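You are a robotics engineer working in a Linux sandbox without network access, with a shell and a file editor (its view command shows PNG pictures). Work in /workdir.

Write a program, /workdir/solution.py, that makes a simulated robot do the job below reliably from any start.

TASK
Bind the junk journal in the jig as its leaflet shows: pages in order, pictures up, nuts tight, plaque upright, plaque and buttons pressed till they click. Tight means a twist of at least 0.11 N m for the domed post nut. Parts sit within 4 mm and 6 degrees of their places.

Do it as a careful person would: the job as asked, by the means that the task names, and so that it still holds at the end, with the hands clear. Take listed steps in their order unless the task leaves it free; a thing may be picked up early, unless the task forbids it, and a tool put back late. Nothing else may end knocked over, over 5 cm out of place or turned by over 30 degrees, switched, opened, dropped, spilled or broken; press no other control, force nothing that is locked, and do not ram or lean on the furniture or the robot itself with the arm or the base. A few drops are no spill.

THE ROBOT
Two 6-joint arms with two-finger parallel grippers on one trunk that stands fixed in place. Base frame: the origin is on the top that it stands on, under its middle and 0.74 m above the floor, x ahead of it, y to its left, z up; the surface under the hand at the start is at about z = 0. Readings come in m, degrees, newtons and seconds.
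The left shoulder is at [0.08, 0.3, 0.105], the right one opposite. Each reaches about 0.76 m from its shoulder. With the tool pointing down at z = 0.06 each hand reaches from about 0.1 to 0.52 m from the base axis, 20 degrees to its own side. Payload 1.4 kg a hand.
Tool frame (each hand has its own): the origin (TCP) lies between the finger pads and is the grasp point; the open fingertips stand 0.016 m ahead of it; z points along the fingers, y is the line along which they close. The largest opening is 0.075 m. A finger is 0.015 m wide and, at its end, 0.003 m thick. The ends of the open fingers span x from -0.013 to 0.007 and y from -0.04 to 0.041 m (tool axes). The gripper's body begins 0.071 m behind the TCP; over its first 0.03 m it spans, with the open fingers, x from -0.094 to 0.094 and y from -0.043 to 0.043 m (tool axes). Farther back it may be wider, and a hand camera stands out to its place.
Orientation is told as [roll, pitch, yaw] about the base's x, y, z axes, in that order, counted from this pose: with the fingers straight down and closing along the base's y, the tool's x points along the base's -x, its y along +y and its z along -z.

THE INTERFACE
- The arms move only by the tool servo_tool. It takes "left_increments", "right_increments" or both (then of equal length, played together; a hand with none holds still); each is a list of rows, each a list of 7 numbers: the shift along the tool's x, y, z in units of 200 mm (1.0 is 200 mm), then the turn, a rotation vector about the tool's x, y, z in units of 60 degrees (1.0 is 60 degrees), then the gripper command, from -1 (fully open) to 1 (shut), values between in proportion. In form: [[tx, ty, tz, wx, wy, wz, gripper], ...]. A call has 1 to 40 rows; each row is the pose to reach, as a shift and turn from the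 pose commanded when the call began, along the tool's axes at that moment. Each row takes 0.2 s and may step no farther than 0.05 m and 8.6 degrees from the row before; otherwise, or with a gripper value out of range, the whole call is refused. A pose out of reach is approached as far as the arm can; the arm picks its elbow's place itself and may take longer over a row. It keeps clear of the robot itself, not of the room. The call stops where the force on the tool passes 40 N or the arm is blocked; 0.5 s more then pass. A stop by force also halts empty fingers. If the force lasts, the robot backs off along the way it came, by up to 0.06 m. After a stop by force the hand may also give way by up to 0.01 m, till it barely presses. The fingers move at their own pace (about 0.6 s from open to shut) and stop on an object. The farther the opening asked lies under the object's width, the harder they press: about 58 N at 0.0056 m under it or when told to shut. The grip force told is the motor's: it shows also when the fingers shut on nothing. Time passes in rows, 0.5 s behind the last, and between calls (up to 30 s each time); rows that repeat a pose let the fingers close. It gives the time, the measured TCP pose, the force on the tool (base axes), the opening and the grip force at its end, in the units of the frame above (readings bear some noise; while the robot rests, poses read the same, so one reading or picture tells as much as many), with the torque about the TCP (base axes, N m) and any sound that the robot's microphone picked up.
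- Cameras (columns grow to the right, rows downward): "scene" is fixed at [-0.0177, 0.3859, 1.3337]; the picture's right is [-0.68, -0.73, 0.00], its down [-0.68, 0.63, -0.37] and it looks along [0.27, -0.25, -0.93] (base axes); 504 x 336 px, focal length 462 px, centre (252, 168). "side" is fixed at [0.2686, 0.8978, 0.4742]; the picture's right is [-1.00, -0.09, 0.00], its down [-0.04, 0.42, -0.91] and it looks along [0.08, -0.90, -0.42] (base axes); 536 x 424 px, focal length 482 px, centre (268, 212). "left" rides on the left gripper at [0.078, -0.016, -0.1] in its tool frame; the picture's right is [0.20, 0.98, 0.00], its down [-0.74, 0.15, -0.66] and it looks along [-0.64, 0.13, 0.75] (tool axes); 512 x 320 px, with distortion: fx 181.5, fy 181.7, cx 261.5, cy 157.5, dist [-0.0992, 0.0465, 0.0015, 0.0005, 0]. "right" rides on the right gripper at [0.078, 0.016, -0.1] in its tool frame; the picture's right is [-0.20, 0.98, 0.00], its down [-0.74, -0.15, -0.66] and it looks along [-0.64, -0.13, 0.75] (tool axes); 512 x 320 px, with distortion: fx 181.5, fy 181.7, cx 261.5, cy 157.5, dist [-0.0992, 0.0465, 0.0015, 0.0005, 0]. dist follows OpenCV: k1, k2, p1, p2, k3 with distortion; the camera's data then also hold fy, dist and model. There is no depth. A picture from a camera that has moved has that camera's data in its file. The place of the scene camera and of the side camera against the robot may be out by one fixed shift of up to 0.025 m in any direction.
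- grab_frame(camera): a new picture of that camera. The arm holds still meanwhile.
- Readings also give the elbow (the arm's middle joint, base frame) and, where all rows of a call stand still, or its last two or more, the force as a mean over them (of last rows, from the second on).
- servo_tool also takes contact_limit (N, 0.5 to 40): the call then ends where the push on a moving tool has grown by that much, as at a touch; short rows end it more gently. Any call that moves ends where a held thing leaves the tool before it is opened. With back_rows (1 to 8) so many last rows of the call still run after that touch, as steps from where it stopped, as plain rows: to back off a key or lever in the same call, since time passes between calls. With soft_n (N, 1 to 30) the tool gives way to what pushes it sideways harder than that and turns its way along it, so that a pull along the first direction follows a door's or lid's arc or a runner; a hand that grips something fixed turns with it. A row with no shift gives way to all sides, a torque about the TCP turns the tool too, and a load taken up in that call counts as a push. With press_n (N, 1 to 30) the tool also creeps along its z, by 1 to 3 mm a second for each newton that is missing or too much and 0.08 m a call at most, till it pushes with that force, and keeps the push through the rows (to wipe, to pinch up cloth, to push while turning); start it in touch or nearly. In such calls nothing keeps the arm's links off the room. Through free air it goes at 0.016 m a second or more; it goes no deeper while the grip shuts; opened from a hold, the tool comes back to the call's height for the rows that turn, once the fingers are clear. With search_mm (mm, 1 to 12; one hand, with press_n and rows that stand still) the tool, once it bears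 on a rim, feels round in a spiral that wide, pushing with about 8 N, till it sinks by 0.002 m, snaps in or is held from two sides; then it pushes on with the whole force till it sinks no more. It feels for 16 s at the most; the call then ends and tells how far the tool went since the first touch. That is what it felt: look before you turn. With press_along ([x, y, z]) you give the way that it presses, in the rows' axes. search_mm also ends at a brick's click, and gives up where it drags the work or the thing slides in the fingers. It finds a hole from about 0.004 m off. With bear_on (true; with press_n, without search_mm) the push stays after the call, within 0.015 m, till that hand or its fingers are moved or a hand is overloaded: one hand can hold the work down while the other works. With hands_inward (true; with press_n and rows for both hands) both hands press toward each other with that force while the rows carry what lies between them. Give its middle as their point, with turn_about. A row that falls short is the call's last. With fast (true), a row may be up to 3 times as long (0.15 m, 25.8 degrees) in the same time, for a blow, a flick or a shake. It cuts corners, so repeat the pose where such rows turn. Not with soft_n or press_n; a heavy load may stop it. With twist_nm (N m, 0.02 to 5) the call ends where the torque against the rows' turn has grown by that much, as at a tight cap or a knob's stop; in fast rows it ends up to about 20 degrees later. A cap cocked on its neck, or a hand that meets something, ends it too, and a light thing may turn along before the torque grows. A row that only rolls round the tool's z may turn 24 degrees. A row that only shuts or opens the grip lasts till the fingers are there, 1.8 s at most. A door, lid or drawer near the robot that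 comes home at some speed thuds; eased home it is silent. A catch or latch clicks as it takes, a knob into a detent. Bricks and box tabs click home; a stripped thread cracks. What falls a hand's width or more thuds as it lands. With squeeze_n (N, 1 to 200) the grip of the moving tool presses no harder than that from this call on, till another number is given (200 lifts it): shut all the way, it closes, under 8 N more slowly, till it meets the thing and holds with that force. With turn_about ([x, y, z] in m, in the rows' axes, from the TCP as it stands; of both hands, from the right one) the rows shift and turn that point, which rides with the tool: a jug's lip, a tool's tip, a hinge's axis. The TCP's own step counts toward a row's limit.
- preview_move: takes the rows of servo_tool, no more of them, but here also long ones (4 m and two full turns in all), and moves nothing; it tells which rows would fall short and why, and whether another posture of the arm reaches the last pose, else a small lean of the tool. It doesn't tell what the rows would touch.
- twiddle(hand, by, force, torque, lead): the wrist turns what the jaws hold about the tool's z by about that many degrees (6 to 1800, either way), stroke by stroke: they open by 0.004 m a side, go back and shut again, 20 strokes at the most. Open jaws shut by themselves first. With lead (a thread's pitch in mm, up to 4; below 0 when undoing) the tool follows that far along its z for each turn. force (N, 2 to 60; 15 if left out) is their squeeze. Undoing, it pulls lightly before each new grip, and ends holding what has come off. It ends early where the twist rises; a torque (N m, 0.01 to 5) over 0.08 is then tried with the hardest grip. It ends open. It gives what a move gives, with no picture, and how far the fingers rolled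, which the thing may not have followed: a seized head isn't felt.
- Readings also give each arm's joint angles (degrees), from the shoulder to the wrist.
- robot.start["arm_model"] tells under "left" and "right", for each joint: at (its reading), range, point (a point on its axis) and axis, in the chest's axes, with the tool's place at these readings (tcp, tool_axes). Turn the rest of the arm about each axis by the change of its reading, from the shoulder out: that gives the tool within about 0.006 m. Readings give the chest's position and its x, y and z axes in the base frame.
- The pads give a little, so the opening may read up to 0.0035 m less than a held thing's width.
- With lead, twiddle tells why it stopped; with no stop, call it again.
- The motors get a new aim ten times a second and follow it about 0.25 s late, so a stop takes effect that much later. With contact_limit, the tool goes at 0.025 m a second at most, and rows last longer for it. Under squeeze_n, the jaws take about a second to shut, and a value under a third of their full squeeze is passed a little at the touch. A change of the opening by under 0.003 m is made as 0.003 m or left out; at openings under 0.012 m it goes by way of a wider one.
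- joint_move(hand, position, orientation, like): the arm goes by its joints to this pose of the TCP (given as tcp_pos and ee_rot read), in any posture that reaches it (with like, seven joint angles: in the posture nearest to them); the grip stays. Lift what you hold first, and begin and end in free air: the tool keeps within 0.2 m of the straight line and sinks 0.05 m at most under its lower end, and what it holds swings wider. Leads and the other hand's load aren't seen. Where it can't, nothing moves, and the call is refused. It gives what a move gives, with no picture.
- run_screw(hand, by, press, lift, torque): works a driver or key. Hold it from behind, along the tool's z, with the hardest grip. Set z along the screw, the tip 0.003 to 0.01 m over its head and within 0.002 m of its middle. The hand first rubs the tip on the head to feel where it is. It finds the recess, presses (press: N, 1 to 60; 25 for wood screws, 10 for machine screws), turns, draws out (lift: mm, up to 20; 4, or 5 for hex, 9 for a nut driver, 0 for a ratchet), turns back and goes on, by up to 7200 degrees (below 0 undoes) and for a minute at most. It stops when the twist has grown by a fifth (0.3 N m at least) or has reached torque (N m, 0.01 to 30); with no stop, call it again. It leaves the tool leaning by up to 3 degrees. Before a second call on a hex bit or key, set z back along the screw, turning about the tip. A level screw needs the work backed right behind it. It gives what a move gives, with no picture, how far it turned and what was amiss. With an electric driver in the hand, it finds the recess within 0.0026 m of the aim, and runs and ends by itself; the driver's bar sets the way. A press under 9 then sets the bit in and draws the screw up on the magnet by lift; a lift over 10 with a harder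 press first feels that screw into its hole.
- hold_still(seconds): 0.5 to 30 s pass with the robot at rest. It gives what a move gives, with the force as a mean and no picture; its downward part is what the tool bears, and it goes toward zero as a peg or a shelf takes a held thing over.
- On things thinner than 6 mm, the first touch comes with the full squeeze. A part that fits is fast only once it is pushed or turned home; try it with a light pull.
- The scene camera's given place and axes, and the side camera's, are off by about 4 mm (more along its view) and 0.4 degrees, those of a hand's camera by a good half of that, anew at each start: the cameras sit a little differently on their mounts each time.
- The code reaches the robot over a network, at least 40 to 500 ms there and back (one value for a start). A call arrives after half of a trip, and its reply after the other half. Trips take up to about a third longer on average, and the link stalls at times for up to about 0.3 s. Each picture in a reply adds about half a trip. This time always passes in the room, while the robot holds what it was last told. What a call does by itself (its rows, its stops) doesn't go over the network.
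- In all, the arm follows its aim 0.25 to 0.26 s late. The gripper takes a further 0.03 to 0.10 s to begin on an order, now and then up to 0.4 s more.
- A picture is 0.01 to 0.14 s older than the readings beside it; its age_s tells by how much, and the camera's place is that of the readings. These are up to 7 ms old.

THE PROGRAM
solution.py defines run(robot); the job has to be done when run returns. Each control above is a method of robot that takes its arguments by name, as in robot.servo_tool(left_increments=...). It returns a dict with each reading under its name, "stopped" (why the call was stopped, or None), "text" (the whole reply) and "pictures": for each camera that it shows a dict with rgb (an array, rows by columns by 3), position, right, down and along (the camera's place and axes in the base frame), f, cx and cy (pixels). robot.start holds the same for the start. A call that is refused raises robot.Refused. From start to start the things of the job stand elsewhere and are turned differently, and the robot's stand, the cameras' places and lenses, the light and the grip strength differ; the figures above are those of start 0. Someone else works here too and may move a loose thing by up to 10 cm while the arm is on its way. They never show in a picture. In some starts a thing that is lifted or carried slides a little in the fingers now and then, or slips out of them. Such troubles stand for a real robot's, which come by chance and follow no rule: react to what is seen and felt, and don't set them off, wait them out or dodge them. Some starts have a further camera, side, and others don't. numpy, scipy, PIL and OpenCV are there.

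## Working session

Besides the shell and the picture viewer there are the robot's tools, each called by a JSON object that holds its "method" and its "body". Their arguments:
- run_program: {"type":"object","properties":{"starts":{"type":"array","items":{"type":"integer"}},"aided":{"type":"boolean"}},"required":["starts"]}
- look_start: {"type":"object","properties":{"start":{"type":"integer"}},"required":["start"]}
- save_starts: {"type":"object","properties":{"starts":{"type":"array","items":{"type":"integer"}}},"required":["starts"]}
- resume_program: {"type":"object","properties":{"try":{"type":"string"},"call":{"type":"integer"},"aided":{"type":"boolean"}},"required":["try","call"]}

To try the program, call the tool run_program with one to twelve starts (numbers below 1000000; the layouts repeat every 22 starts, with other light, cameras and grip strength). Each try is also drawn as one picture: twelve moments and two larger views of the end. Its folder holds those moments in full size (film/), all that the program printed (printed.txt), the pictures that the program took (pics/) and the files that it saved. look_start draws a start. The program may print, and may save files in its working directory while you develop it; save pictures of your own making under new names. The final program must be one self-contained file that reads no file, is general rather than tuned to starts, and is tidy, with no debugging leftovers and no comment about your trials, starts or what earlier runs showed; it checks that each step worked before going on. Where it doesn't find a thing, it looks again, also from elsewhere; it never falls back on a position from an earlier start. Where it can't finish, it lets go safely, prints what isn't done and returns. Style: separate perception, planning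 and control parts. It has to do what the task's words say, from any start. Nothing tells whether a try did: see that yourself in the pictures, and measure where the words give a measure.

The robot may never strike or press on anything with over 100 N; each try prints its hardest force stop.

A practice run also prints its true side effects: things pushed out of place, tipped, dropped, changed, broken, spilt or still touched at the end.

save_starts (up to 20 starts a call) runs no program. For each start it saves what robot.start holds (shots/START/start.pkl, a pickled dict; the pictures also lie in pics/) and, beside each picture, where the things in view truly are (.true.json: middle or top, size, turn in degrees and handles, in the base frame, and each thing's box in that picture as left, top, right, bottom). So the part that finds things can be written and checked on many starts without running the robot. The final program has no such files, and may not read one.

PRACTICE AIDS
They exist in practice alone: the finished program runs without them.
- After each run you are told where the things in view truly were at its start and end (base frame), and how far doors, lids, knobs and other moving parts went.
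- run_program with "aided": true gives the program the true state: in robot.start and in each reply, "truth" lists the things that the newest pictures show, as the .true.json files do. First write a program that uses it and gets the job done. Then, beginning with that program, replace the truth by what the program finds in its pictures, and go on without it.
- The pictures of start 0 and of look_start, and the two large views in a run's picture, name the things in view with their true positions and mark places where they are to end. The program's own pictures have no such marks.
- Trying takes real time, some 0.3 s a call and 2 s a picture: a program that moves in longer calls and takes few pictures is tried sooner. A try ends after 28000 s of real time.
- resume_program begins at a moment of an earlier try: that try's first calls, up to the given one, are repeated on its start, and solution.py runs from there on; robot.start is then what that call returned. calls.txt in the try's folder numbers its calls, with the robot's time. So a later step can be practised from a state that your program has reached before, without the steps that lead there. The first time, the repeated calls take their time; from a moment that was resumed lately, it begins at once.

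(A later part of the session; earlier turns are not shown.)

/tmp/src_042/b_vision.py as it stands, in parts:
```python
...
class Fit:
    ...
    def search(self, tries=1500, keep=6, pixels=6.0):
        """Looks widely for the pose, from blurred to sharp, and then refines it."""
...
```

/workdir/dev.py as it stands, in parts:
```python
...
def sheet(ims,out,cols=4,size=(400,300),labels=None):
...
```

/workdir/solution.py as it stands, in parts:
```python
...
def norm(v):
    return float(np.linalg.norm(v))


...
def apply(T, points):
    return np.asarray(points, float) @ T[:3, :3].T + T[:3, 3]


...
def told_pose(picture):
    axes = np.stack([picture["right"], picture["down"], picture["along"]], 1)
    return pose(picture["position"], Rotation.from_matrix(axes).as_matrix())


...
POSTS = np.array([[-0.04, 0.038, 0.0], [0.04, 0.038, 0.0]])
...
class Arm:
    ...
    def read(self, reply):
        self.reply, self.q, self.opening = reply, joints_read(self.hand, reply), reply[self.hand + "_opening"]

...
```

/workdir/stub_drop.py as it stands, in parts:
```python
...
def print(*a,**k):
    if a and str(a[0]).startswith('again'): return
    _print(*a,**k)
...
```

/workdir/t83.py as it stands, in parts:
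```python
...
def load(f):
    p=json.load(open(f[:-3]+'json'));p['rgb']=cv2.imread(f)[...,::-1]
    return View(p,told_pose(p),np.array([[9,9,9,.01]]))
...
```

```bash
cd /workdir && cat src/a_geometry.py | sed -n 120,301p; cat runs/043_start139/pics/687_right.json; cat stub_full.py
```

```text
    """Distance (m) and angle (degrees) between two poses."""
    d = difference(A, B)
    return norm(d[:3]), float(np.degrees(norm(d[3:])))


def yaw_of(T):
    return float(np.degrees(np.arctan2(T[1, 0], T[0, 0])))


def flat_pose(position, yaw):
    return pose(position, turn(Z, yaw))


def wrap(degrees, period=360.0):
    return (degrees + period / 2) % period - period / 2


# =============================================================================
# The arms
# =============================================================================

TOOL_DOWN = np.diag([-1.0, 1.0, -1.0])
JOINT_RANGE = np.array([[-148, 173], [-88, 118], [2, 175], [-88, 88], [2, 178], [-118, 118]], float)
MIRROR = {"left": -1, "right": 1}
UPPER_ARM = 0.264
FOREARM = np.array([0.245, 0.0, 0.06])
WRIST_LINK = 0.074
WRIST_TO_TCP = np.array([0.044, 0.0, 0.1662])
FLANGE = np.array([[0, 0, 1.0], [0, 1, 0], [-1, 0, 0]])
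FINGER_REACH = 0.016
MAX_OPENING = 0.075
JOINT_STIFFNESS = np.array([1.4, 1.4, 1.4, 0.175, 0.175, 0.175])


def arm_base(hand):
    return np.array([0.06, -0.3 * MIRROR[hand], 0.105])


def link_poses(hand, q):
    """Poses of upper arm, forearm, wrist link and tool for joint angles (..., 6)."""
    q, s = np.asarray(q, float), MIRROR[hand]
    swing = turns(2, s * q[..., 0])
    upper = pose(arm_base(hand) + 0.02 * swing[..., 0], swing @ turns(1, q[..., 1]))
    fore = upper @ pose([0, 0, UPPER_ARM], turns(1, q[..., 2] - 90))
    wrist = fore @ pose(FOREARM, turns(1, q[..., 3]))
    roll = turns(2, -s * (q[..., 4] - 90)) @ turns(0, s * q[..., 5]) @ FLANGE
    return upper, fore, wrist, wrist @ pose([WRIST_LINK, 0, 0], roll) @ pose(WRIST_TO_TCP)


def forward(hand, q):
    return link_poses(hand, q)[3]


def joint_axes(hand, q):
    """Direction of each joint's axis and a point on it, both (..., 6, 3)."""
    s = MIRROR[hand]
    upper, fore, wrist, tool = link_poses(hand, q)
    centre = tool[..., :3, 3] - tool[..., :3, :3] @ WRIST_TO_TCP
    level = upper[..., :3, 1]
    axes = [0 * level + s * Z, level, level, level, -s * wrist[..., :3, 2], s * tool[..., :3, 2]]
    points = [0 * level + arm_base(hand), upper[..., :3, 3], fore[..., :3, 3], wrist[..., :3, 3], centre, centre]
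    return np.stack(axes, -2), np.stack(points, -2)


def jacobian(hand, q, point=None):
    """Shift of a point on the tool (m) and its turn (rad), in base axes, per degree of each joint."""
    axes, points = joint_axes(hand, q)
    point = forward(hand, q)[:3, 3] if point is None else point
    return np.radians(np.c_[np.cross(axes, point - points), axes].T)


def pressing(hand, rest, point, force):
    """The posture to command so that, from `rest`, the joints' own springs bear down on a point with that force."""
    torques = np.degrees(jacobian(hand, rest, point)[:3].T @ (-force * Z))
    return np.clip(rest + torques / JOINT_STIFFNESS, JOINT_RANGE[:, 0] + 1.5, JOINT_RANGE[:, 1] - 1.5)


def weight_torques(hand, q):
    """Torque (N m) that the arm's own weight puts on each joint."""
    upper, fore, wrist, tool = link_poses(hand, q)
    axes, points = joint_axes(hand, q)
    torques = np.zeros(np.shape(q))
    for T, centre, mass, joints in ((upper, (0, 0, 0.13), 1.5, 2), (fore, (0.12, 0, 0.055), 1.0, 3),
                                    (wrist, (0.06, 0, 0.05), 0.5, 4), (tool, (-0.044, 0, -0.16), 0.4, 5),
                                    (tool, (-0.03, 0, -0.09), 0.6, 6)):
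        lever = (T[..., :3, :3] @ centre + T[..., :3, 3])[..., None, :] - points
        torques[..., :joints] += (np.cross(lever, -9.81 * mass * Z) * axes).sum(-1)[..., :joints]
    return torques


def joints_for(hand, T):
    """Joint angles (..., 6) that give the tool pose T; NaN where it is too far."""
    s, R = MIRROR[hand], T[..., :3, :3]
    w = T[..., :3, 3] - R @ WRIST_TO_TCP - arm_base(hand)
    swing = np.degrees(np.arctan2(w[..., 1], w[..., 0]))
    M = turns(2, -swing) @ R @ FLANGE.T
    pitch = np.arctan2(-M[..., 2, 0], M[..., 0, 0])
    yaw = np.degrees(np.arcsin(np.clip(M[..., 1, 0], -1, 1)))
    roll = np.degrees(np.arctan2(-M[..., 1, 2], M[..., 1, 1]))
    r = np.hypot(w[..., 0], w[..., 1]) - 0.02 - WRIST_LINK * np.cos(pitch)
    h = w[..., 2] + WRIST_LINK * np.sin(pitch)
    fore = norm(FOREARM)
    cosine = (r * r + h * h - UPPER_ARM ** 2 - fore ** 2) / (2 * UPPER_ARM * fore)
    bend = np.arccos(np.where(np.abs(cosine) < 1, cosine, np.nan))
    lean = np.degrees(np.arctan2(r, h) - np.arctan2(fore * np.sin(bend), UPPER_ARM + fore * np.cos(bend)))
    elbow = np.degrees(bend + np.arctan2(FOREARM[2], FOREARM[0]))
    flex = wrap(np.degrees(pitch) - lean - elbow + 90)
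    return np.stack([s * swing, lean, elbow, flex, 90 - s * yaw, s * roll], -1)


def joint_room(q):
    """Degrees left to the nearest joint stop, to the stretched elbow, or till the wrist is over the arm's foot."""
    low = np.maximum(JOINT_RANGE[:, 0], [-180, -180, 20, -180, -180, -180])
    lean, fore, wrist = np.radians(np.moveaxis(np.cumsum(q[..., 1:4], -1) - [0, 90, 90], -1, 0))
    radius = UPPER_ARM * np.sin(lean) + FOREARM[0] * np.cos(fore) + FOREARM[2] * np.sin(fore) + WRIST_LINK * np.cos(wrist)
    room = np.minimum(np.minimum(q - low, JOINT_RANGE[:, 1] - q).min(-1), 300 * (radius - 0.05))
    return np.nan_to_num(room, nan=-99.0)


def joints_read(hand, reply):
    """Joint angles from a reply, made finer with the tool's pose as it reads."""
    q = np.delete(np.array(reply[hand + "_joint angles"], float), 2)
    T = forward(hand, q)
    R = Rotation.from_euler("xyz", reply[hand + "_ee_rot"], degrees=True).as_matrix() @ TOOL_DOWN
    weights = np.repeat([1000, 57.3], 3)
    error = weights * np.r_[reply[hand + "_tcp_pos"] - T[:3, 3], rotation_vector(R @ T[:3, :3].T)]
    A = weights[:, None] * jacobian(hand, q)
    return q + np.linalg.solve(A.T @ A + np.eye(6), A.T @ error)


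class ArmModel:
    """How an arm truly stands at its readings, learnt from the places where its camera is found to be."""

    DOUBT = np.array([[0.012, 0.012, 0.004, 0.007, 0.017, 0.009],  # pose of the arm's foot
                      [1.0, 0.6, 0.6, 2.0, 1.5, 2.0],  # zero of each joint
                      [0.0, 0.05, 0.12, 0.3, 0.2, 0.2],  # give per N m
                      [0.0, 0.15, 0.1, 0.15, 0.15, 0.15],  # play that the weight takes up
                      [0.003, 0.003, 0.003, 0.006, 0.006, 0.006]])  # seat of the camera

    def __init__(self, hand, told_mount):
        self.hand, self.told_mount, self.sightings = hand, told_mount, []
        self.pinch_middle, self.pinch_weight = 0.0, 8.0
        self.use(np.zeros(self.DOUBT.size))

    def use(self, x):
        self.x = x
        foot, self.zero, self.give, self.play, seat = x.reshape(self.DOUBT.shape) * self.DOUBT
        self.foot = pose(arm_base(self.hand)) @ nudge(foot) @ pose(-arm_base(self.hand))
        self.mount = self.told_mount @ nudge(seat)

    def bend(self, q):
        torques = weight_torques(self.hand, q)
        return self.zero + self.give * torques + self.play * np.tanh(torques / 0.05)

    def links(self, q):
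        return [self.foot @ T for T in link_poses(self.hand, q + self.bend(q))]

    def tool(self, q):
        return self.links(q)[3]

    def joints(self, T):
        """The readings at which the tool truly stands at T."""
        true = joints_for(self.hand, inverse(self.foot) @ T)
        return true - self.bend(true - self.zero)

    def learn(self, q, camera, landmark):
        """Takes in that at readings q the camera stood so, as measured on a landmark with the given pose."""
        self.sightings.append((q, inverse(camera) @ landmark, inverse(landmark)))
        readings, seen, back = (np.array(part) for part in zip(*self.sightings))

        def misses(x):
            self.use(x)
            D = back @ self.tool(readings) @ self.mount @ seen
            miss = np.c_[D[:, :3, 3] / 0.0007, rotation_vector(D[:, :3, :3]) / 0.005].ravel()
            return np.r_[miss / (1 + (miss / 2) ** 2) ** 0.25, x]

        self.use(least_squares(misses, self.x, method="lm", xtol=1e-4, ftol=1e-5).x)

    def learn_pinch(self, middle, weight):
        """Takes in where along the tool's y the middle of a held thing was seen, and how surely."""
        self.pinch_weight += weight
        self.pinch_middle += weight / self.pinch_weight * (middle - self.pinch_middle)
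{"position": [0.3133, -0.1501, 0.2102], "right": [0.8854, -0.4638, 0.0318], "down": [-0.375, -0.672, 0.6385], "along": [-0.2748, -0.5773, -0.7689], "f": 181.5, "cx": 261.5, "cy": 157.5, "fy": 181.7, "dist": [-0.0992, 0.0465, 0.0015, 0.0005, 0], "model": "radial", "age_s": 0.045}import os;os.environ['OPENBLAS_NUM_THREADS']='1'
import sys;sys.path.insert(0,'/workdir')
import dev
DEV={}
dev.load(globals());cv2.setNumThreads(1)
whole=run
def main(robot):
    DEV['checkpoint']=lambda state,tag:dev.save(globals(),robot,state,tag)
    whole(robot)
def run(robot): dev.harness(globals(),robot,main)
```

```bash
cd /workdir && cat > t87.py <<'E'
import glob,json,cv2,numpy as np,dev,re
ns={};exec(open('solution.py').read(),ns);globals().update({k:v for k,v in ns.items() if k[0]!='_'})
J={120:(.27,.09),121:(.27,.14),122:(.27,.09),123:(.32,.04),124:(.32,-.16),125:(.32,-.26),126:(.32,.04),127:(.32,.14),128:(.32,.14),129:(.32,.04),130:(.27,.09),131:(.32,.14),132:(.32,.14),133:(.22,.04),134:(.32,.14),135:(.32,.14),136:(.27,.09),137:(.32,.14),138:(.32,-.26),139:(.32,-.26),140:(.32,.14),141:(.32,.14)}
def seq(s):
    d=glob.glob(f'runs/04[23]_start{s}')[0]
    calls=[l.split() for l in open(d+'/calls.txt') if l[0].isdigit()]
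    grabs=[i for i,c in enumerate(calls) if c[3]=='grab_frame']
    fs=sorted((f for f in glob.glob(d+'/pics/*.png') if '/000_' not in f),key=lambda f:int(f.split('/')[-1].split('_')[0]))
    assert len(fs)==len(grabs),(s,len(fs),len(grabs))
    t=[float(c[1]) for c in calls]
    return [(f,g,np.diff(t[g:n])) for f,g,n in zip(fs,grabs,grabs[1:]+[len(calls)])]
if __name__=='__main__':
    ims=[];labels=[]
    for s in J:
        S=seq(s);out=[]
        for k,(f,g,dt) in enumerate(S):
            if k<len(S)-130 or 'scene' in f or len(dt)<2: continue
            p=json.load(open(f[:-3]+'json'));T=told_pose(p);tip=apply(T,[0,0.021,0.138])
            d=np.linalg.norm(POSTS[:,:2]+J[s]-tip[:2],axis=1)
            if d.min()<0.03 and 0.07<tip[2]<0.11 and 3.0<dt[0]<6 and 2.6<dt[1]<4.2:
                out.append((f,g,int(d.argmin()),int((dt>2.6).sum())-1,tip[2]))
        print(s,[(f.split('/')[-1][:-4],g,p,n) for f,g,p,n,z in out])
        for f,g,p,n,z in out:
            im=cv2.imread(f)[110:170,225:300];ims.append(cv2.convertScaleAbs(im,alpha=110/im.mean()));labels.append(f'{s} {f.split("/")[-1][:5]} n{n}')
    dev.sheet(ims,'v/a.png',13,(150,120),labels)
E
python t87.py
```

```text
120 []
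121 []
122 []
123 []
124 []
125 []
126 []
127 []
128 []
129 []
130 []
131 []
132 []
133 []
134 [('965_left', 898, 0, 2)]
135 []
136 []
137 []
138 []
139 []
140 []
141 []
```

View /workdir/v/a.png

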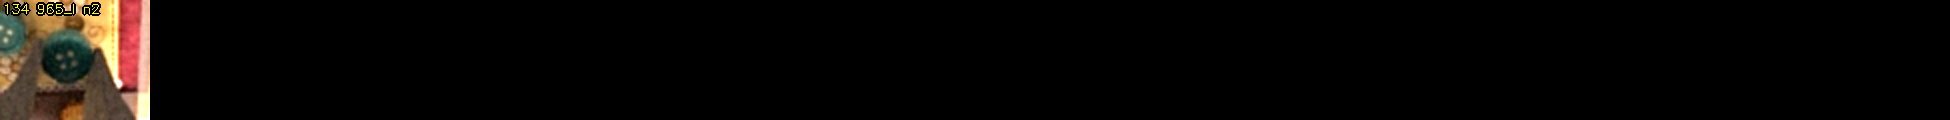

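```bash
cd /workdir && sed -i 's/\[0,0.021,0.138\]/[0,-0.019,0.138]/; s/d.min()<0.03 and 0.07<tip\[2\]<0.11 and 3.0<dt\[0\]<6 and 2.6<dt\[1\]<4.2/d.min()<0.027 and 0.06<tip[2]<0.11 and 2.6<dt[0]<6 and 2.4<dt[1]<4.4/' t87.py && python t87.py
```

```text
120 [('662_left', 603, 0, 1), ('682_left', 623, 1, 12), ('728_left', 667, 0, 20), ('794_left', 731, 1, 21)]
121 [('681_left', 621, 0, 3), ('704_left', 643, 1, 3), ('740_left', 678, 0, 20), ('805_left', 741, 1, 23)]
122 [('727_left', 665, 0, 1), ('748_left', 685, 1, 3), ('785_left', 721, 0, 22), ('853_left', 787, 1, 27)]
123 [('728_left', 665, 0, 2), ('750_left', 686, 1, 12), ('766_left', 701, 1, 16), ('786_left', 720, 1, 18), ('838_left', 771, 0, 23), ('910_left', 840, 1, 21)]
124 [('768_right', 707, 0, 2), ('789_right', 727, 1, 1), ('825_right', 762, 0, 21), ('891_right', 826, 1, 21)]
125 [('718_right', 659, 0, 1), ('739_right', 679, 1, 1), ('775_right', 714, 0, 20), ('860_right', 796, 1, 22)]
126 [('625_left', 571, 0, 1), ('646_left', 591, 1, 3), ('681_left', 625, 0, 26), ('754_left', 694, 1, 12), ('769_left', 709, 1, 27)]
127 [('651_left', 593, 0, 1), ('671_left', 613, 1, 4), ('706_left', 646, 0, 20), ('809_left', 746, 1, 23)]
128 [('633_left', 575, 0, 4), ('658_left', 599, 1, 9), ('703_left', 642, 0, 22), ('771_left', 708, 1, 20)]
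129 [('664_left', 607, 0, 1), ('685_left', 627, 1, 7), ('728_left', 668, 0, 21), ('798_left', 736, 1, 31)]
130 [('735_left', 672, 0, 5), ('760_left', 696, 1, 1), ('792_left', 727, 0, 23), ('860_left', 793, 1, 20)]
131 [('685_left', 627, 0, 1), ('706_left', 647, 1, 8), ('746_left', 686, 0, 22), ('814_left', 751, 1, 22)]
132 [('631_left', 572, 0, 7), ('658_left', 598, 1, 4), ('692_left', 631, 0, 21), ('759_left', 695, 1, 21)]
133 [('771_left', 707, 0, 12), ('787_left', 722, 0, 16), ('807_left', 741, 0, 22), ('851_left', 784, 0, 12), ('867_left', 799, 0, 16), ('887_left', 818, 0, 23), ('931_left', 861, 0, 6), ('957_left', 886, 1, 1), ('993_left', 922, 0, 21), ('1059_left', 986, 1, 28)]
134 [('647_left', 589, 0, 1), ('668_left', 610, 1, 2), ('708_left', 648, 0, 21), ('815_left', 752, 1, 28)]
135 [('790_left', 727, 0, 2), ('811_left', 748, 1, 3), ('848_left', 783, 0, 20), ('913_left', 846, 1, 22)]
136 [('623_left', 564, 0, 1), ('643_left', 584, 1, 1), ('673_left', 613, 0, 24), ('742_left', 679, 1, 20)]
137 [('713_left', 653, 0, 1), ('734_left', 673, 1, 10), ('774_left', 712, 0, 20), ('839_left', 775, 1, 20)]
138 [('625_right', 569, 0, 12), ('641_right', 584, 0, 16), ('677_right', 618, 1, 2), ('710_right', 650, 0, 21), ('789_right', 726, 1, 21)]
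139 [('687_right', 628, 0, 12), ('702_right', 643, 0, 16), ('722_right', 662, 0, 25)]
140 [('719_left', 659, 0, 1), ('740_left', 679, 1, 8), ('782_left', 720, 0, 20), ('848_left', 784, 1, 27)]
141 [('593_left', 537, 0, 1), ('614_left', 557, 1, 12), ('659_left', 600, 0, 20), ('730_left', 668, 1, 25)]
```

View /workdir/v/a.png

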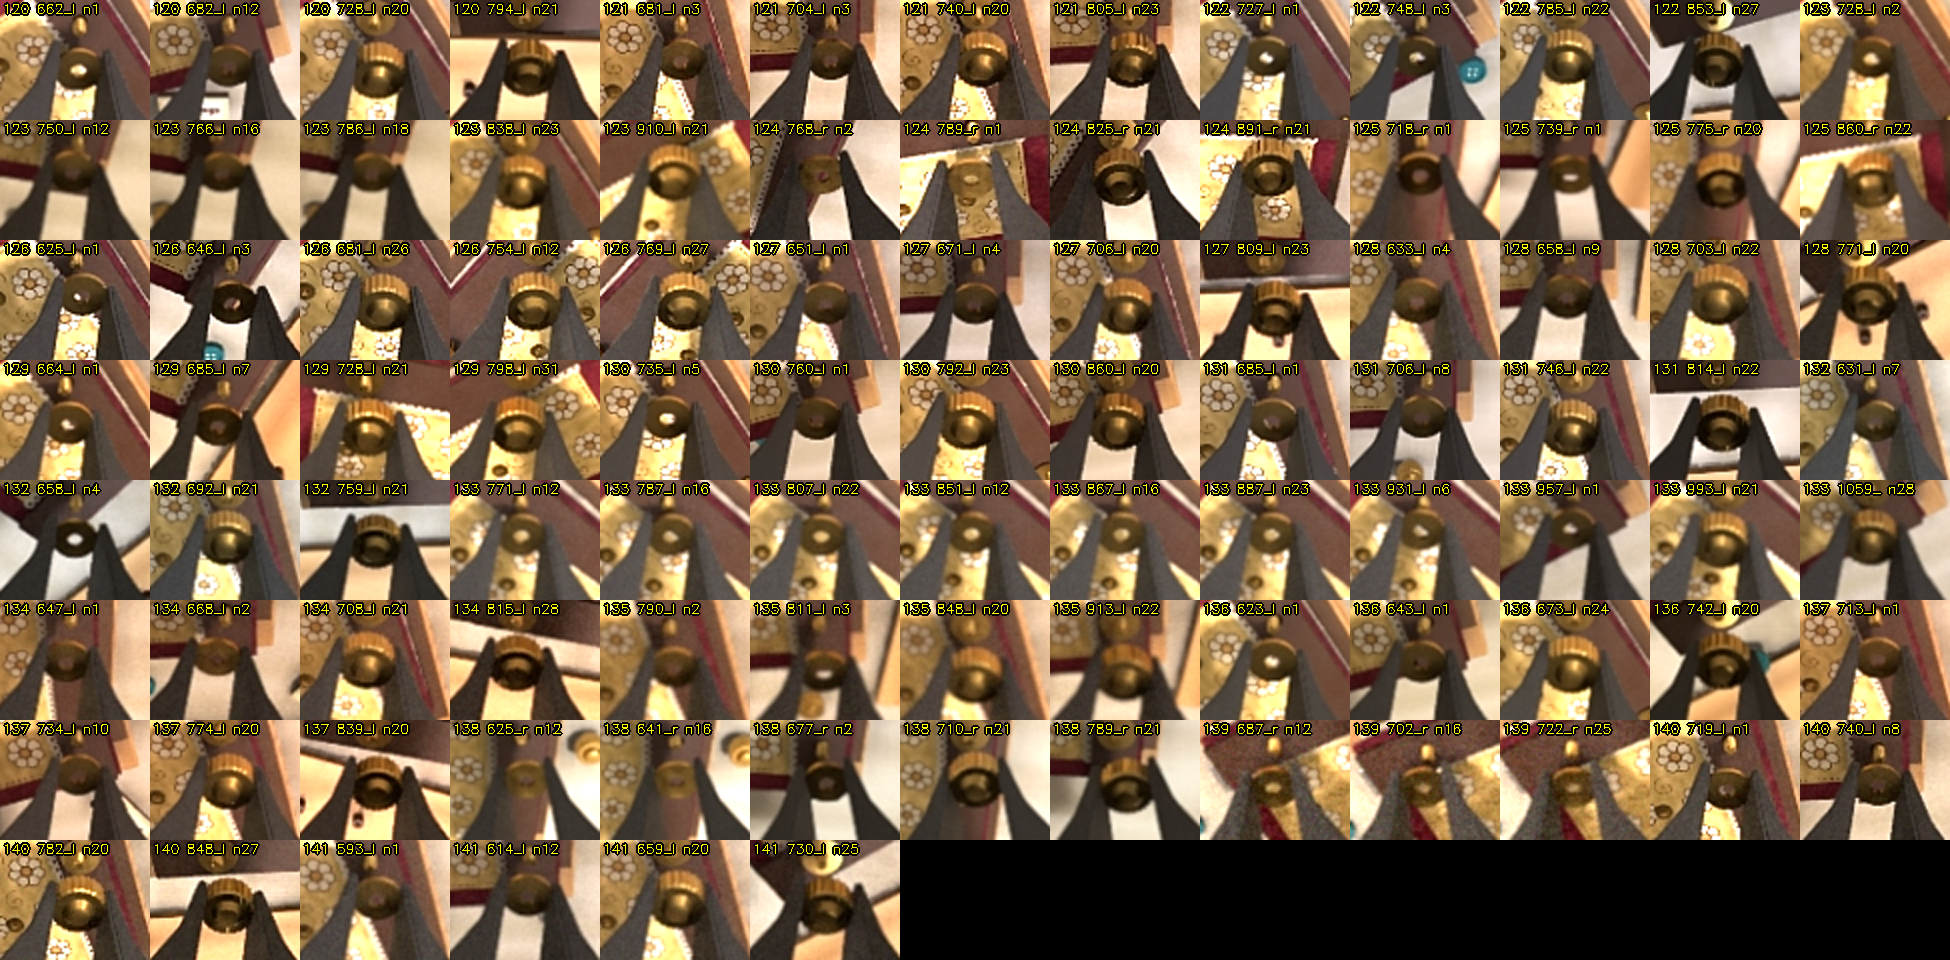

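```bash
cd /workdir && ls -d runs/03[5-9]* runs/04[01]* | tr '\n' ' '; echo; for f in runs/04[01]_start*/log.txt; do echo "== $f"; awk '/grasp washer/{p=1} /grasp nut/{p=0} p' $f | grep -E "grasp|touch|at_washer|held_|rim|peck|AGAIN" | cut -c1-150 | sed 's/^\[[0-9]* [0-9]*s c[0-9]*\] //' | head -40; done | head -230
```

```text
runs/035_start58 runs/035_start59 runs/036_start47 runs/036_start58 runs/037_start47 runs/037_start58 runs/038_start58 runs/039_start91 runs/039_start92 runs/039_start95 runs/039_start96 runs/040_start95 runs/041_start95 
== runs/040_start95/log.txt
== runs/041_start95/log.txt
grasp washer right True tip [0.   0.   0.72] tool z [ 0.  0. -1.]
touch gap 0.720 rise 2.219 short [-0.5512 -0.1648 -5.7167]
#22 at_washer [0.6666 0.409  0.8815]
#24 held_washer match 0.41/30 d [ 0.3 -1.4  0.1] [ 0. -0.  0.] tilt 0.412 mid 0.298 -0.012
rim 1.119 [2.6, 0.7, 8.0]
peck [0. 0. 0.] [2.1 0.6 0.7] [4.0, 2.2, 9.7]
peck [-1.5 -0.5  0. ] [-0.7 -0.5  0.6] [-2.8, -0.8, 3.4]
peck [-1.   0.4  0. ] [0.4 0.4 0.6] [-3.1, 0.7, 4.2]
peck [-0.2 -1.1  0. ] [ 0.7 -0.8  0.7] [-1.8, -0.3, 4.3]
peck [-0.7  1.6  0. ] [1.4 1.3 0.7] [-2.5, 0.6, 3.6]
peck [ 0.5 -1.3  0. ] [ 2.1 -1.3  0.5] [-2.0, 0.3, 4.5]
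peck [-2.   1.2  0. ] [0.  1.3 0.5] [-4.1, -0.5, 3.4]
peck [-1.3 -2.   0. ] [-0.3 -1.4  0.5] [-1.2, -0.2, 4.9]
peck [-2.7  0.7  0. ] [-1.5  0.8  0.5] [-2.3, 0.0, 3.3]
peck [ 1.5 -0.3  0. ] [2.7 0.9 0.5] [-2.0, -0.2, 4.0]
peck [-0.7  2.4  0. ] [1.  0.9 0.4] [-3.0, -0.2, 2.8]
peck [-0.5 -2.5  0. ] [-0.1 -2.8 -8. ] [-1.2, 0.0, -0.1]
```

```bash
cd /workdir && cat > t88.py <<'E'
import glob,re,numpy as np
np.set_printoptions(precision=1,suppress=True,linewidth=200)
def vec(s): return np.array(s.replace(',',' ').split(),float)
for f in sorted(glob.glob('runs/0[23][0-9]_start*/log.txt'))+sorted(glob.glob('runs/04*/log.txt')):
    on=False;cur=None;tip=''
    for l in open(f):
        l=re.sub(r'^\[.*?\] ','',l.strip(),count=1)
        if l.startswith('grasp '):
            on=l.startswith('grasp washer');tip=' '.join(re.findall(r'\[(.*?)\]',l)[0].split()) if on else '';at=''
        if not on: continue
        if 'at_washer' in l: at=vec(re.findall(r'\[(.*?)\]',l)[0])
        if 'held_washer' in l:
            if cur: print(*cur)
            m=re.findall(r'\[(.*?)\]',l);cur=[f.split('/')[1],'tip',tip,'at',at,re.search(r'match (\S+)',l)[1],'d',vec(m[0]),vec(m[1]),'|']
        if l.startswith('rim') and cur: cur+=['rim',round(float(l.split()[1]),1),'z']
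        if l.startswith('peck') and cur:
            m=re.findall(r'\[(.*?)\]',l);cur.append(vec(m[1])[2]);last=vec(m[1])
        if 'home_washer' in l and cur: print(*cur,'at',last[:2]);cur=None
    if cur: print(*cur)
E
python t88.py | tail -70 | cut -c1-230
```

```text
020_start33 tip 0. 0. -3. at [ 0.8 -0.2  0.1] 0.38/32 d [-0.6 -0.2 -0. ] [ 0.1 -0.   0. ] |
020_start33 tip 0. 0. -3. at [ 1.3  1.  -0.6] 0.40/33 d [-0.7  0.4 -0.1] [ 0.1  0.  -0. ] |
024_start44 tip 0. 0. -2.5 at [-0.1  2.   0.2] 0.43/31 d [ 0.3 -0.3  0. ] [ 0.1  0.  -0. ] | rim 0.9 z 0.0 0.1 0.1 -3.8 at [ 0.1 -0.7]
024_start44 tip 0. 0. -2.5 at [ 0.5  1.6 -0.4] 0.42/30 d [ 0.  -0.3  0. ] [ 0.1 -0.  -0. ] | rim -0.5 z 0.0 0.2 0.1 0.1 0.1 0.1 0.2 -0.0 -0.1
024_start44 tip 0. 0. -2.5 at [ 0.5  1.6 -0.4] 0.36/30 d [1.  0.3 0. ] [ 0. -0.  0.] | rim -0.1 z -0.3 -0.2 -0.0 -0.3 -7.7 at [ 1.3 -0.9]
024_start47 tip 0. 0. -2.5 at [ 0.2  0.5 -0.4] 0.37/33 d [ 0.4 -0.4  0. ] [ 0. -0.  0.] | rim -2.5 z 0.1 0.1 -4.4 at [ 0.6 -0.3]
024_start47 tip 0. 0. -2.5 at [-1.3 -0.8 -0.3] 0.38/33 d [ 0.5 -1.2  0.1] [-0. -0.  0.] | rim -1.6 z -0.0 0.3 0.2 0.1 -0.0 -0.1 -0.1 -0.2 -0.1
024_start47 tip 0. 0. -2.5 at [-1.3 -0.8 -0.3] 0.38/33 d [1.  0.3 0. ] [-0. -0.  0.] | rim -1.3 z -5.0 at [ 1.6 -0. ]
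024_start48 tip 0. 0. -2.5 at [0.2 0.2 0.5] 0.34/35 d [ 0.6 -0.   0. ] [-0.  0. -0.] | rim 1.0 z -6.9 at [-0.1 -1.7]
024_start48 tip 0. 0. -2.5 at [-0.7  0.2 -0.5] 0.38/33 d [ 0.2 -2.2  0.2] [-0.1  0.   0. ] | rim -0.2 z -0.0 0.1 0.1 0.2 -0.1 -0.1 -0.1 0.1 0.1
024_start48 tip 0. 0. -2.5 at [-0.7  0.2 -0.5] 0.44/32 d [ 0.7  0.4 -0. ] [ 0. -0. -0.] | rim 0.7 z -5.6 at [ 1.5 -0.3]
024_start49 tip 0. 0. -2.5 at [-0.5  1.4  0.3] 0.44/29 d [ 0.4 -0.2  0. ] [ 0. -0. -0.] | rim 0.7 z -7.7 at [ 0.1 -0.6]
024_start49 tip 0. 0. -2.5 at [-0.1  0.7 -0.4] 0.36/28 d [ 0.7 -0.4  0. ] [0.1 0.  0. ] | rim -0.3 z -0.1 0.0 0.1 -0.1 -0.1 -0.1 0.1 -0.2 -0.3
024_start49 tip 0. 0. -2.5 at [-0.1  0.7 -0.4] 0.28/29 d [ 0.4  0.7 -0.1] [0. 0. 0.] | rim -0.9 z 0.0 -0.1 -0.2 -0.0 0.1 -0.1 -0.4 -0.5 -0.1
024_start49 tip 0. 0. -2.5 at [-0.1  0.7 -0.4] 0.32/29 d [ 0.4  0.7 -0. ] [-0.1  0.   0. ] | rim -1.8 z -0.3 -0.1 -0.1 -0.4 -0.4 -0.5 -0.6 -0.7 -6.0 at [ 2.4 -1. ]
024_start50 tip 0.4705 -0.1261 -2.4659 at [-0.  -0.8 -0.8] 0.32/31 d [ 0.9 -0.4  0.2] [-0. -0. -0.] | rim -1.5 z -3.7 at [0.1 0.3]
024_start50 tip 0. 0. -2.5 at [ 0.9 -0.1  0. ] 0.40/32 d [ 0.  -0.6  0.1] [ 0.1  0.  -0. ] | rim -0.9 z -4.8 at [ 1.1 -0.1]
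024_start51 tip 0. 0. -2.5 at [0.7 1.3 0.5] 0.35/32 d [-0.8 -0.2  0. ] [-0.1 -0.  -0. ] | rim -2.5 z -0.1 0.2 -6.1 at [ 1.  -0.1]
024_start51 tip 0. 0. -2.5 at [0.7 0.8 0.3] 0.32/32 d [-1.   0.4 -0. ] [0.1 0.  0. ] | rim -2.2 z -0.3 -6.4 at [ 1.1 -1. ]
024_start52 tip 0. 0. -2.5 at [-0.5 -0.9  0.3] 0.39/28 d [ 0.1 -0.3 -0. ] [ 0. -0.  0.] | rim 0.2 z -7.0 at [-0.3 -0.2]
024_start52 tip 0. 0. -2.5 at [ 1.6 -1.5 -0.6] 0.37/31 d [-0.4 -1.2  0.1] [ 0. -0.  0.] | rim -0.7 z -0.3 0.0 0.1 -0.1 -0.2 -0.1 -0.1 -0.1 -0.1
024_start52 tip 0. 0. -2.5 at [ 1.6 -1.5 -0.6] 0.27/34 d [ 0.4 -0.4  0. ] [-0. -0.  0.] | rim -6.6 z -1.4 -1.1 -1.0 -1.0 -1.1 -1.2 -1.1 -1.1 -1.0
024_start52 tip 0. 0. -2.5 at [ 1.6 -1.5 -0.6] 0.27/34 d [ 0.4 -0.1  0. ] [ 0. -0. -0.] | rim -2.4 z 0.0 0.0 0.0 0.1 -0.1 -0.1 -0.4 -0.2 -0.3
024_start53 tip 0. 0. -2.5 at [ 1.1 -0.9  0.6] 0.42/31 d [-0.3 -2.7  0.3] [-0.1  0.  -0. ] | rim -1.8 z -4.4 at [0.6 0.1]
024_start53 tip 0. 0. -2.5 at [ 0.5 -0.3 -0.5] 0.42/32 d [-0.4 -0.3  0. ] [ 0.  0. -0.] | rim -1.7 z -0.2 -4.7 at [ 0.8 -2. ]
024_start54 tip 0. 0. -2.5 at [-0.1 -1.8  0.1] 0.38/33 d [-0.4 -0.5  0. ] [0.1 0.  0. ] | rim -0.3 z -6.6 at [-0.3 -1.4]
024_start54 tip 0. 0. -2.5 at [-0.2 -1.4 -0. ] 0.41/31 d [-0.2 -0.6  0. ] [ 0.1  0.  -0. ] | rim -0.0 z -7.2 at [-0.3 -0.5]
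029_start55 tip 0. 0. -2.5 at [0.2 2.3 1.4] 0.38/33 d [ 0.6 -0.4  0.1] [-0. -0. -0.] | rim -0.9 z -6.7 at [ 0.4 -1.1]
029_start55 tip 0. 0. -2.5 at [0.9 1.7 0.9] 0.36/32 d [ 0.4 -0.4  0. ] [ 0.1  0.  -0. ] | rim -0.5 z 0.1 0.3 -6.8 at [ 0.  -1.4]
029_start56 tip 0. 0. -2.5 at [0.1 1.5 0.9] 0.37/31 d [-0.1 -0.9  0.1] [ 0.1  0.  -0. ] | rim -1.1 z -5.8 at [ 0.1 -1.4]
029_start56 tip 0. 0. -2.5 at [0.1 0.9 0.4] 0.40/32 d [ 0.2 -0.1  0. ] [-0.1  0.  -0. ] | rim -0.9 z 0.1 0.3 0.2 0.2 0.1 0.1 0.1 0.1 0.0 -0.0 -5.8 at [-0.7 -2.7]
029_start57 tip 0. 0. -2.5 at [ 2.  -1.3  1.6] 0.35/30 d [-0.4 -1.2  0.1] [-0. -0. -0.] | rim -0.3 z -6.4 at [-0.1 -0.4]
029_start57 tip 0. 0. -2.5 at [ 1.5 -0.5 -0.8] 0.36/34 d [-0.5 -1.1  0.1] [-0. -0. -0.] | rim -0.7 z -0.3 -0.3 -0.4 -0.5 -0.5 -4.6 at [-0.1 -2.3]
029_start58 tip 0.3444 0.3444 -2.4659 at [-1.6  0.3  0.7] 0.30/27 d [0.5 0.5 0.2] [ 0.  -0.1 -0. ] | rim -0.4 z 0.3 -6.3 at [-1.   1.4]
029_start58 tip 0.4705 -0.1261 -2.4659 at [0.3 0.1 0.3] 0.33/31 d [ 1.1 -0.3  0.3] [-0.  -0.1  0. ] | rim 0.8 z -0.2 0.1 -5.5 at [-0.8 -1. ]
029_start59 tip 0. 0. -2.5 at [-0.7  0.7 -0.9] 0.38/31 d [ 0.4 -0.5  0. ] [-0.1  0.   0. ] | rim -1.3 z -0.1 -0.2 -3.8 at [ 1.8 -0.5]
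029_start59 tip 0.1261 -0.4705 -2.4659 at [-0.7  0.5  0.6] 0.33/28 d [ 0.3  0.2 -0. ] [-0.1 -0.  -0. ] | rim -0.8 z -5.6 at [ 1.2 -0.9]
029_start60 tip 0. 0. -2.5 at [-0.4 -1.4  0.2] 0.39/33 d [-0.  -1.1  0.1] [0. 0. 0.] | rim -0.9 z -5.4 at [-0.1 -0.7]
029_start60 tip 0. 0. -2.5 at [-1.8 -0.6 -0.9] 0.35/32 d [ 0.1 -0.2  0. ] [-0.  0.  0.] | rim -0.8 z 0.1 -4.6 at [ 0.6 -1.4]
029_start61 tip 0. 0. -2.5 at [ 0.7 -0.1  1.1] 0.41/32 d [ 0.2  0.2 -0. ] [0. 0. 0.] | rim -1.0 z -7.5 at [ 0.4 -0.8]
029_start61 tip 0. 0. -2.5 at [1.1 1.7 0.5] 0.45/33 d [ 0.1 -0.2  0. ] [ 0. -0.  0.] | rim -1.1 z 0.3 0.1 0.1 -7.0 at [ 1.5 -1.8]
029_start62 tip 0. 0. -2.5 at [-0.2 -0.9  0.4] 0.41/31 d [ 0.  -1.2  0.1] [-0. -0.  0.] | rim -1.6 z -0.1 -1.3 -0.3 -0.4 -1.2 -0.5 -0.2 -0.3 -0.4 -0.5 -1.4 -0.4
029_start62 tip 0. 0. -2.5 at [-0.2 -0.9  0.4] 0.42/29 d [ 0.1 -0.5  0.1] [ 0. -0. -0.] | rim -1.7 z -1.2 -1.2 -5.2 at [-0.3 -1.1]
029_start62 tip 0. 0. -2.5 at [ 1.3 -0.9  1.8] 0.43/31 d [-0.2 -0.7  0. ] [ 0. -0. -0.] | rim -1.2 z -0.3 -0.1 -7.3 at [ 0.1 -1.8]
029_start63 tip 0. 0. -2.5 at [0.1 0.7 0. ] 0.40/30 d [-0.9 -1.2  0.5] [ 1.9 -0.5  0. ] | rim -0.3 z -0.0 0.5 0.4 -5.9 at [0.8 1.6]
029_start63 tip 0. 0. -2.5 at [-0.8 -0.5 -0.1] 0.33/31 d [ 0.3 -1.2  0.1] [-0. -0.  0.] | rim -0.6 z 0.3 -5.0 at [ 1.8 -1.3]
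029_start64 tip 0. 0. -2.5 at [-1.3  0.1  1. ] 0.39/31 d [ 0.7 -0.1  0. ] [-0.1 -0.  -0. ] | rim -0.6 z -0.0 0.1 0.1 0.1 -5.3 at [1.2 0.9]
029_start64 tip 0. 0. -2.5 at [-1.6 -0.3  0.7] 0.34/32 d [ 0.7 -1.1  0.1] [ 0. -0.  0.] | rim -0.8 z -6.0 at [ 0.2 -0.6]
029_start65 tip 0. 0. -2.5 at [-0.8 -0.6  0.2] 0.41/32 d [-0.6 -0.2  0. ] [-0.  0. -0.] | rim -1.2 z -0.0 -6.6 at [0.9 0.2]
029_start65 tip 0. 0. -2.5 at [-0.7 -0.8  0.2] 0.42/32 d [-0.4 -0.8  0.1] [ 0.1  0.  -0. ] | rim -1.4 z -6.7 at [ 0.2 -1.6]
032_start55 tip 0. 0. -2.5 at [-1.1  1.2  0. ] 0.37/35 d [0.8 0.2 0.1] [ 0.  0. -0.] | rim -0.4 z -8.9 at [ 0.2 -1.9]
032_start58 tip 0. 0. -2.5 at [0.8 0.7 1.3] 0.40/33 d [ 0.4 -0.6  0.1] [-0. -0.  0.] | rim -0.5 z 0.1 0.1 -7.6 at [ 1.3 -0.1]
032_start60 tip 0. 0. -2.5 at [-0.1 -0.9  0.8] 0.45/35 d [ 0.4 -0.6  0. ] [ 0.  0. -0.] | rim 0.8 z -7.7 at [ 0.2 -0.1]
032_start61 tip 0.0006 -0.001 0.72 at [-0.5  1.1  0.3] 0.45/28 d [ 1.8 -3.   0.4] [ 0.5  0.3 -0. ] | rim -2.7 z -0.1 0.1 0.1 0.0 0.2 -0.1 -0.1 0.1 0.0 -8.9 at [ 2.7 -3.4]
032_start62 tip 0. 0. -2.5 at [0.4 0.6 0.3] 0.45/33 d [ 0.1 -0.6  0. ] [0. 0. 0.] | rim -1.3 z -0.0 0.3 0.2 -8.2 at [ 1.4 -0.4]
039_start91 tip 0. 0. -2.5 at [-0.8 -0.2  1.6] 0.49/32 d [ 0.5 -0.6  0.1] [-0. -0. -0.] | rim -2.4 z -0.3 -7.0 at [1.7 0.5]
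039_start91 tip 0. 0. -2.5 at [-0.9  0.1 -0.1] 0.42/28 d [ 1.1 -1.1  0.2] [-0.1 -0.   0. ] | rim -2.3 z -0.4 0.1 -0.1 -4.1 at [ 1.1 -0.2]
039_start92 tip 0. 0. -2.5 at [-1.8 -1.2  1.1] 0.39/31 d [-0.2 -0.7  0.1] [-0.1  0.  -0. ] | rim -1.1 z -6.1 at [ 0.  -0.9]
039_start92 tip 0. 0. -2.5 at [-0.8 -1.5  1.5] 0.37/31 d [-0.2 -1.   0.1] [-0.1  0.   0. ] | rim -0.0 z -6.7 at [-0.1 -0.3]
039_start95 tip 0. 0. -2.5 at [0.4 1.1 0. ] 0.45/30 d [-0.  -0.5  0.1] [-0.1 -0.   0. ] | rim -2.6 z -0.3 0.0 -0.1 -0.2 -0.3 -0.1 -0.2 -0.2 -0.1 -0.1 -2.4 -2.3
039_start95 tip 0. 0. -2.5 at [0.4 1.1 0. ] 0.44/29 d [ 0.6  0.6 -0.1] [ 0.1  0.  -0. ] | rim -3.3 z -0.6 -0.6 -0.5 -0.6 -0.5 -0.6 -0.6 -0.5 -0.9 -0.8 -0.9 -0.8
039_start95 tip 0. 0. -2.5 at [0.4 1.1 0. ] 0.42/28 d [ 0.4  0.5 -0.1] [ 0.1  0.  -0. ] | rim -3.7 z -0.8 -0.5 -2.7 -0.6 -0.6 -0.8 -2.8 -0.5 -0.6 -0.9 -2.6 -0.9
039_start95 tip 0. 0. -2.5 at [ 0.8 -0.1  1. ] 0.40/31 d [ 1.9 -1.4  0.3] [-0.  -0.1  0. ] | rim 3.3 z -5.0 at [ 0.5 -0.1]
039_start95 tip 0. 0. 0.72 at [0.7 0.8 0.5] 0.45/33 d [ 0.1  0.1 -0. ] [-0.   0.1  0. ] | rim 1.7 z -8.1 at [ 0.6 -1.3]
039_start96 tip 0. 0. -2.5 at [-1.1  0.6  1.8] 0.45/31 d [0.6 1.3 0.2] [-0. -0. -0.] | rim -0.8 z -2.6 0.1 0.2 -6.5 at [1.6 0.7]
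039_start96 tip 0. 0. -2.5 at [ 0.4 -1.1 -0. ] 0.43/33 d [ 0.1 -0.8  0.1] [ 0.1 -0.  -0. ] | rim -1.9 z -0.1 0.0 -0.1 -0.0 0.2 0.1 -0.2 -0.2 0.1 -5.6 at [ 1.1 -2.2]
041_start95 tip 0. 0. 0.72 at [0.7 0.4 0.9] 0.41/30 d [ 0.3 -1.4  0.1] [ 0. -0.  0.] | rim 1.1 z 0.7 0.6 0.6 0.7 0.7 0.5 0.5 0.5 0.5 0.5 0.4 -8.0 at [-0.1 -2.8]
```

```bash
cd /workdir && python - <<'E'
import json
for t in json.load(open('shots/7/pics/000_scene.true.json'))['things']:
    if any(k in str(t) for k in('washer','tray')): print(t)
E
cat stub_w1.py; grep -n "TIP_BALLS" -A8 src/d_planning.py | head -60
```

```text
{'name': 'brass washer', 'centre': [0.429, -0.135, 0.018], 'size': [0.018, 0.018, 0.002], 'yaw': 84.0, 'tilt': 0, 'foot_top_z': [0.017, 0.019], 'box': [272, 223, 280, 231]}
{'name': 'brass washer', 'centre': [0.384, -0.13, 0.018], 'size': [0.018, 0.018, 0.002], 'yaw': 84.0, 'tilt': 0, 'foot_top_z': [0.017, 0.019], 'box': [268, 205, 276, 213]}
import os;os.environ['OPENBLAS_NUM_THREADS']='1'
import sys;sys.path.insert(0,'/workdir')
import dev
DEV={}
dev.load(globals());cv2.setNumThreads(1)
def main(robot):
    lo=dev.restore(globals(),robot,'039_start95','p1')
    pl=lo.place
    for a in pl.arms.values():
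        a.read(robot.start);a.lose_command();a.width=a.opening;a.get_in_step()
    p=Piece(pl,lo,'washer',POSTS[0]);p.arm=pl.arms['right'];p.width=0.018
    p.arm.glide(shifted(p.arm.tool,-0.03*Z))
    p.leave_home()
    pl.bench.mounted.append(Part('washer',p.seat))
    pl.bench.hints=[]
    Piece(pl,lo,'washer',POSTS[1]).mount()
    pl.clear()
def run(robot): dev.harness(globals(),robot,main)
11:TIP_BALLS = np.array([[x, radius, z, radius] for z, radius, back in ((0.0145, 0.0015, -0.0065), (0.008, 0.002, -0.0125),
12-                                                                     (0.0, 0.0022, -0.019), (-0.009, 0.0025, -0.028))
13-                      for x in np.linspace(back, 0.007 - radius, 4)])
14-BODY_BALLS = np.array(
15-    [[x, y, -0.083, 0.019] for x in (-0.075, -0.04, -0.005) for y in (-0.024, 0.024)]
16-    + [[-0.044, 0, -0.11, 0.032], [-0.044, 0, -0.14, 0.031], [-0.044, 0, -0.17, 0.033], [-0.083, 0, -0.105, 0.018],
17-       [0.0, 0, -0.122, 0.011], [0.027, 0, -0.12, 0.011], [0.054, 0, -0.117, 0.012]])
18-WRIST_BALLS = np.array([[0, 0, 0, 0.04], [0.037, 0, 0.02, 0.035], [WRIST_LINK, 0, 0.068, 0.042]])
19-FOREARM_BALLS = np.array([[x, 0, 0.06, 0.034] for x in np.linspace(0, 0.21, 6)] + [[0, 0, 0.02, 0.05]])
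--
34:    fingers = np.vstack([TIP_BALLS + [0, opening / 2, 0, 0] for opening in openings])
35-    rest = hand_balls(hand, max(openings))
36-    return np.vstack([fingers, fingers * [1, -1, 1, 1], rest[rest[:, 2] < -0.01]])
37-
38-
39-def placed(T, balls):
40-    """Balls carried by the pose or poses T."""
41-    centres = balls[:, :3] @ np.swapaxes(T[..., :3, :3], -1, -2) + T[..., None, :3, 3]
42-    return np.concatenate([centres, np.broadcast_to(balls[:, 3:], centres.shape[:-1] + (1,))], -1)
```

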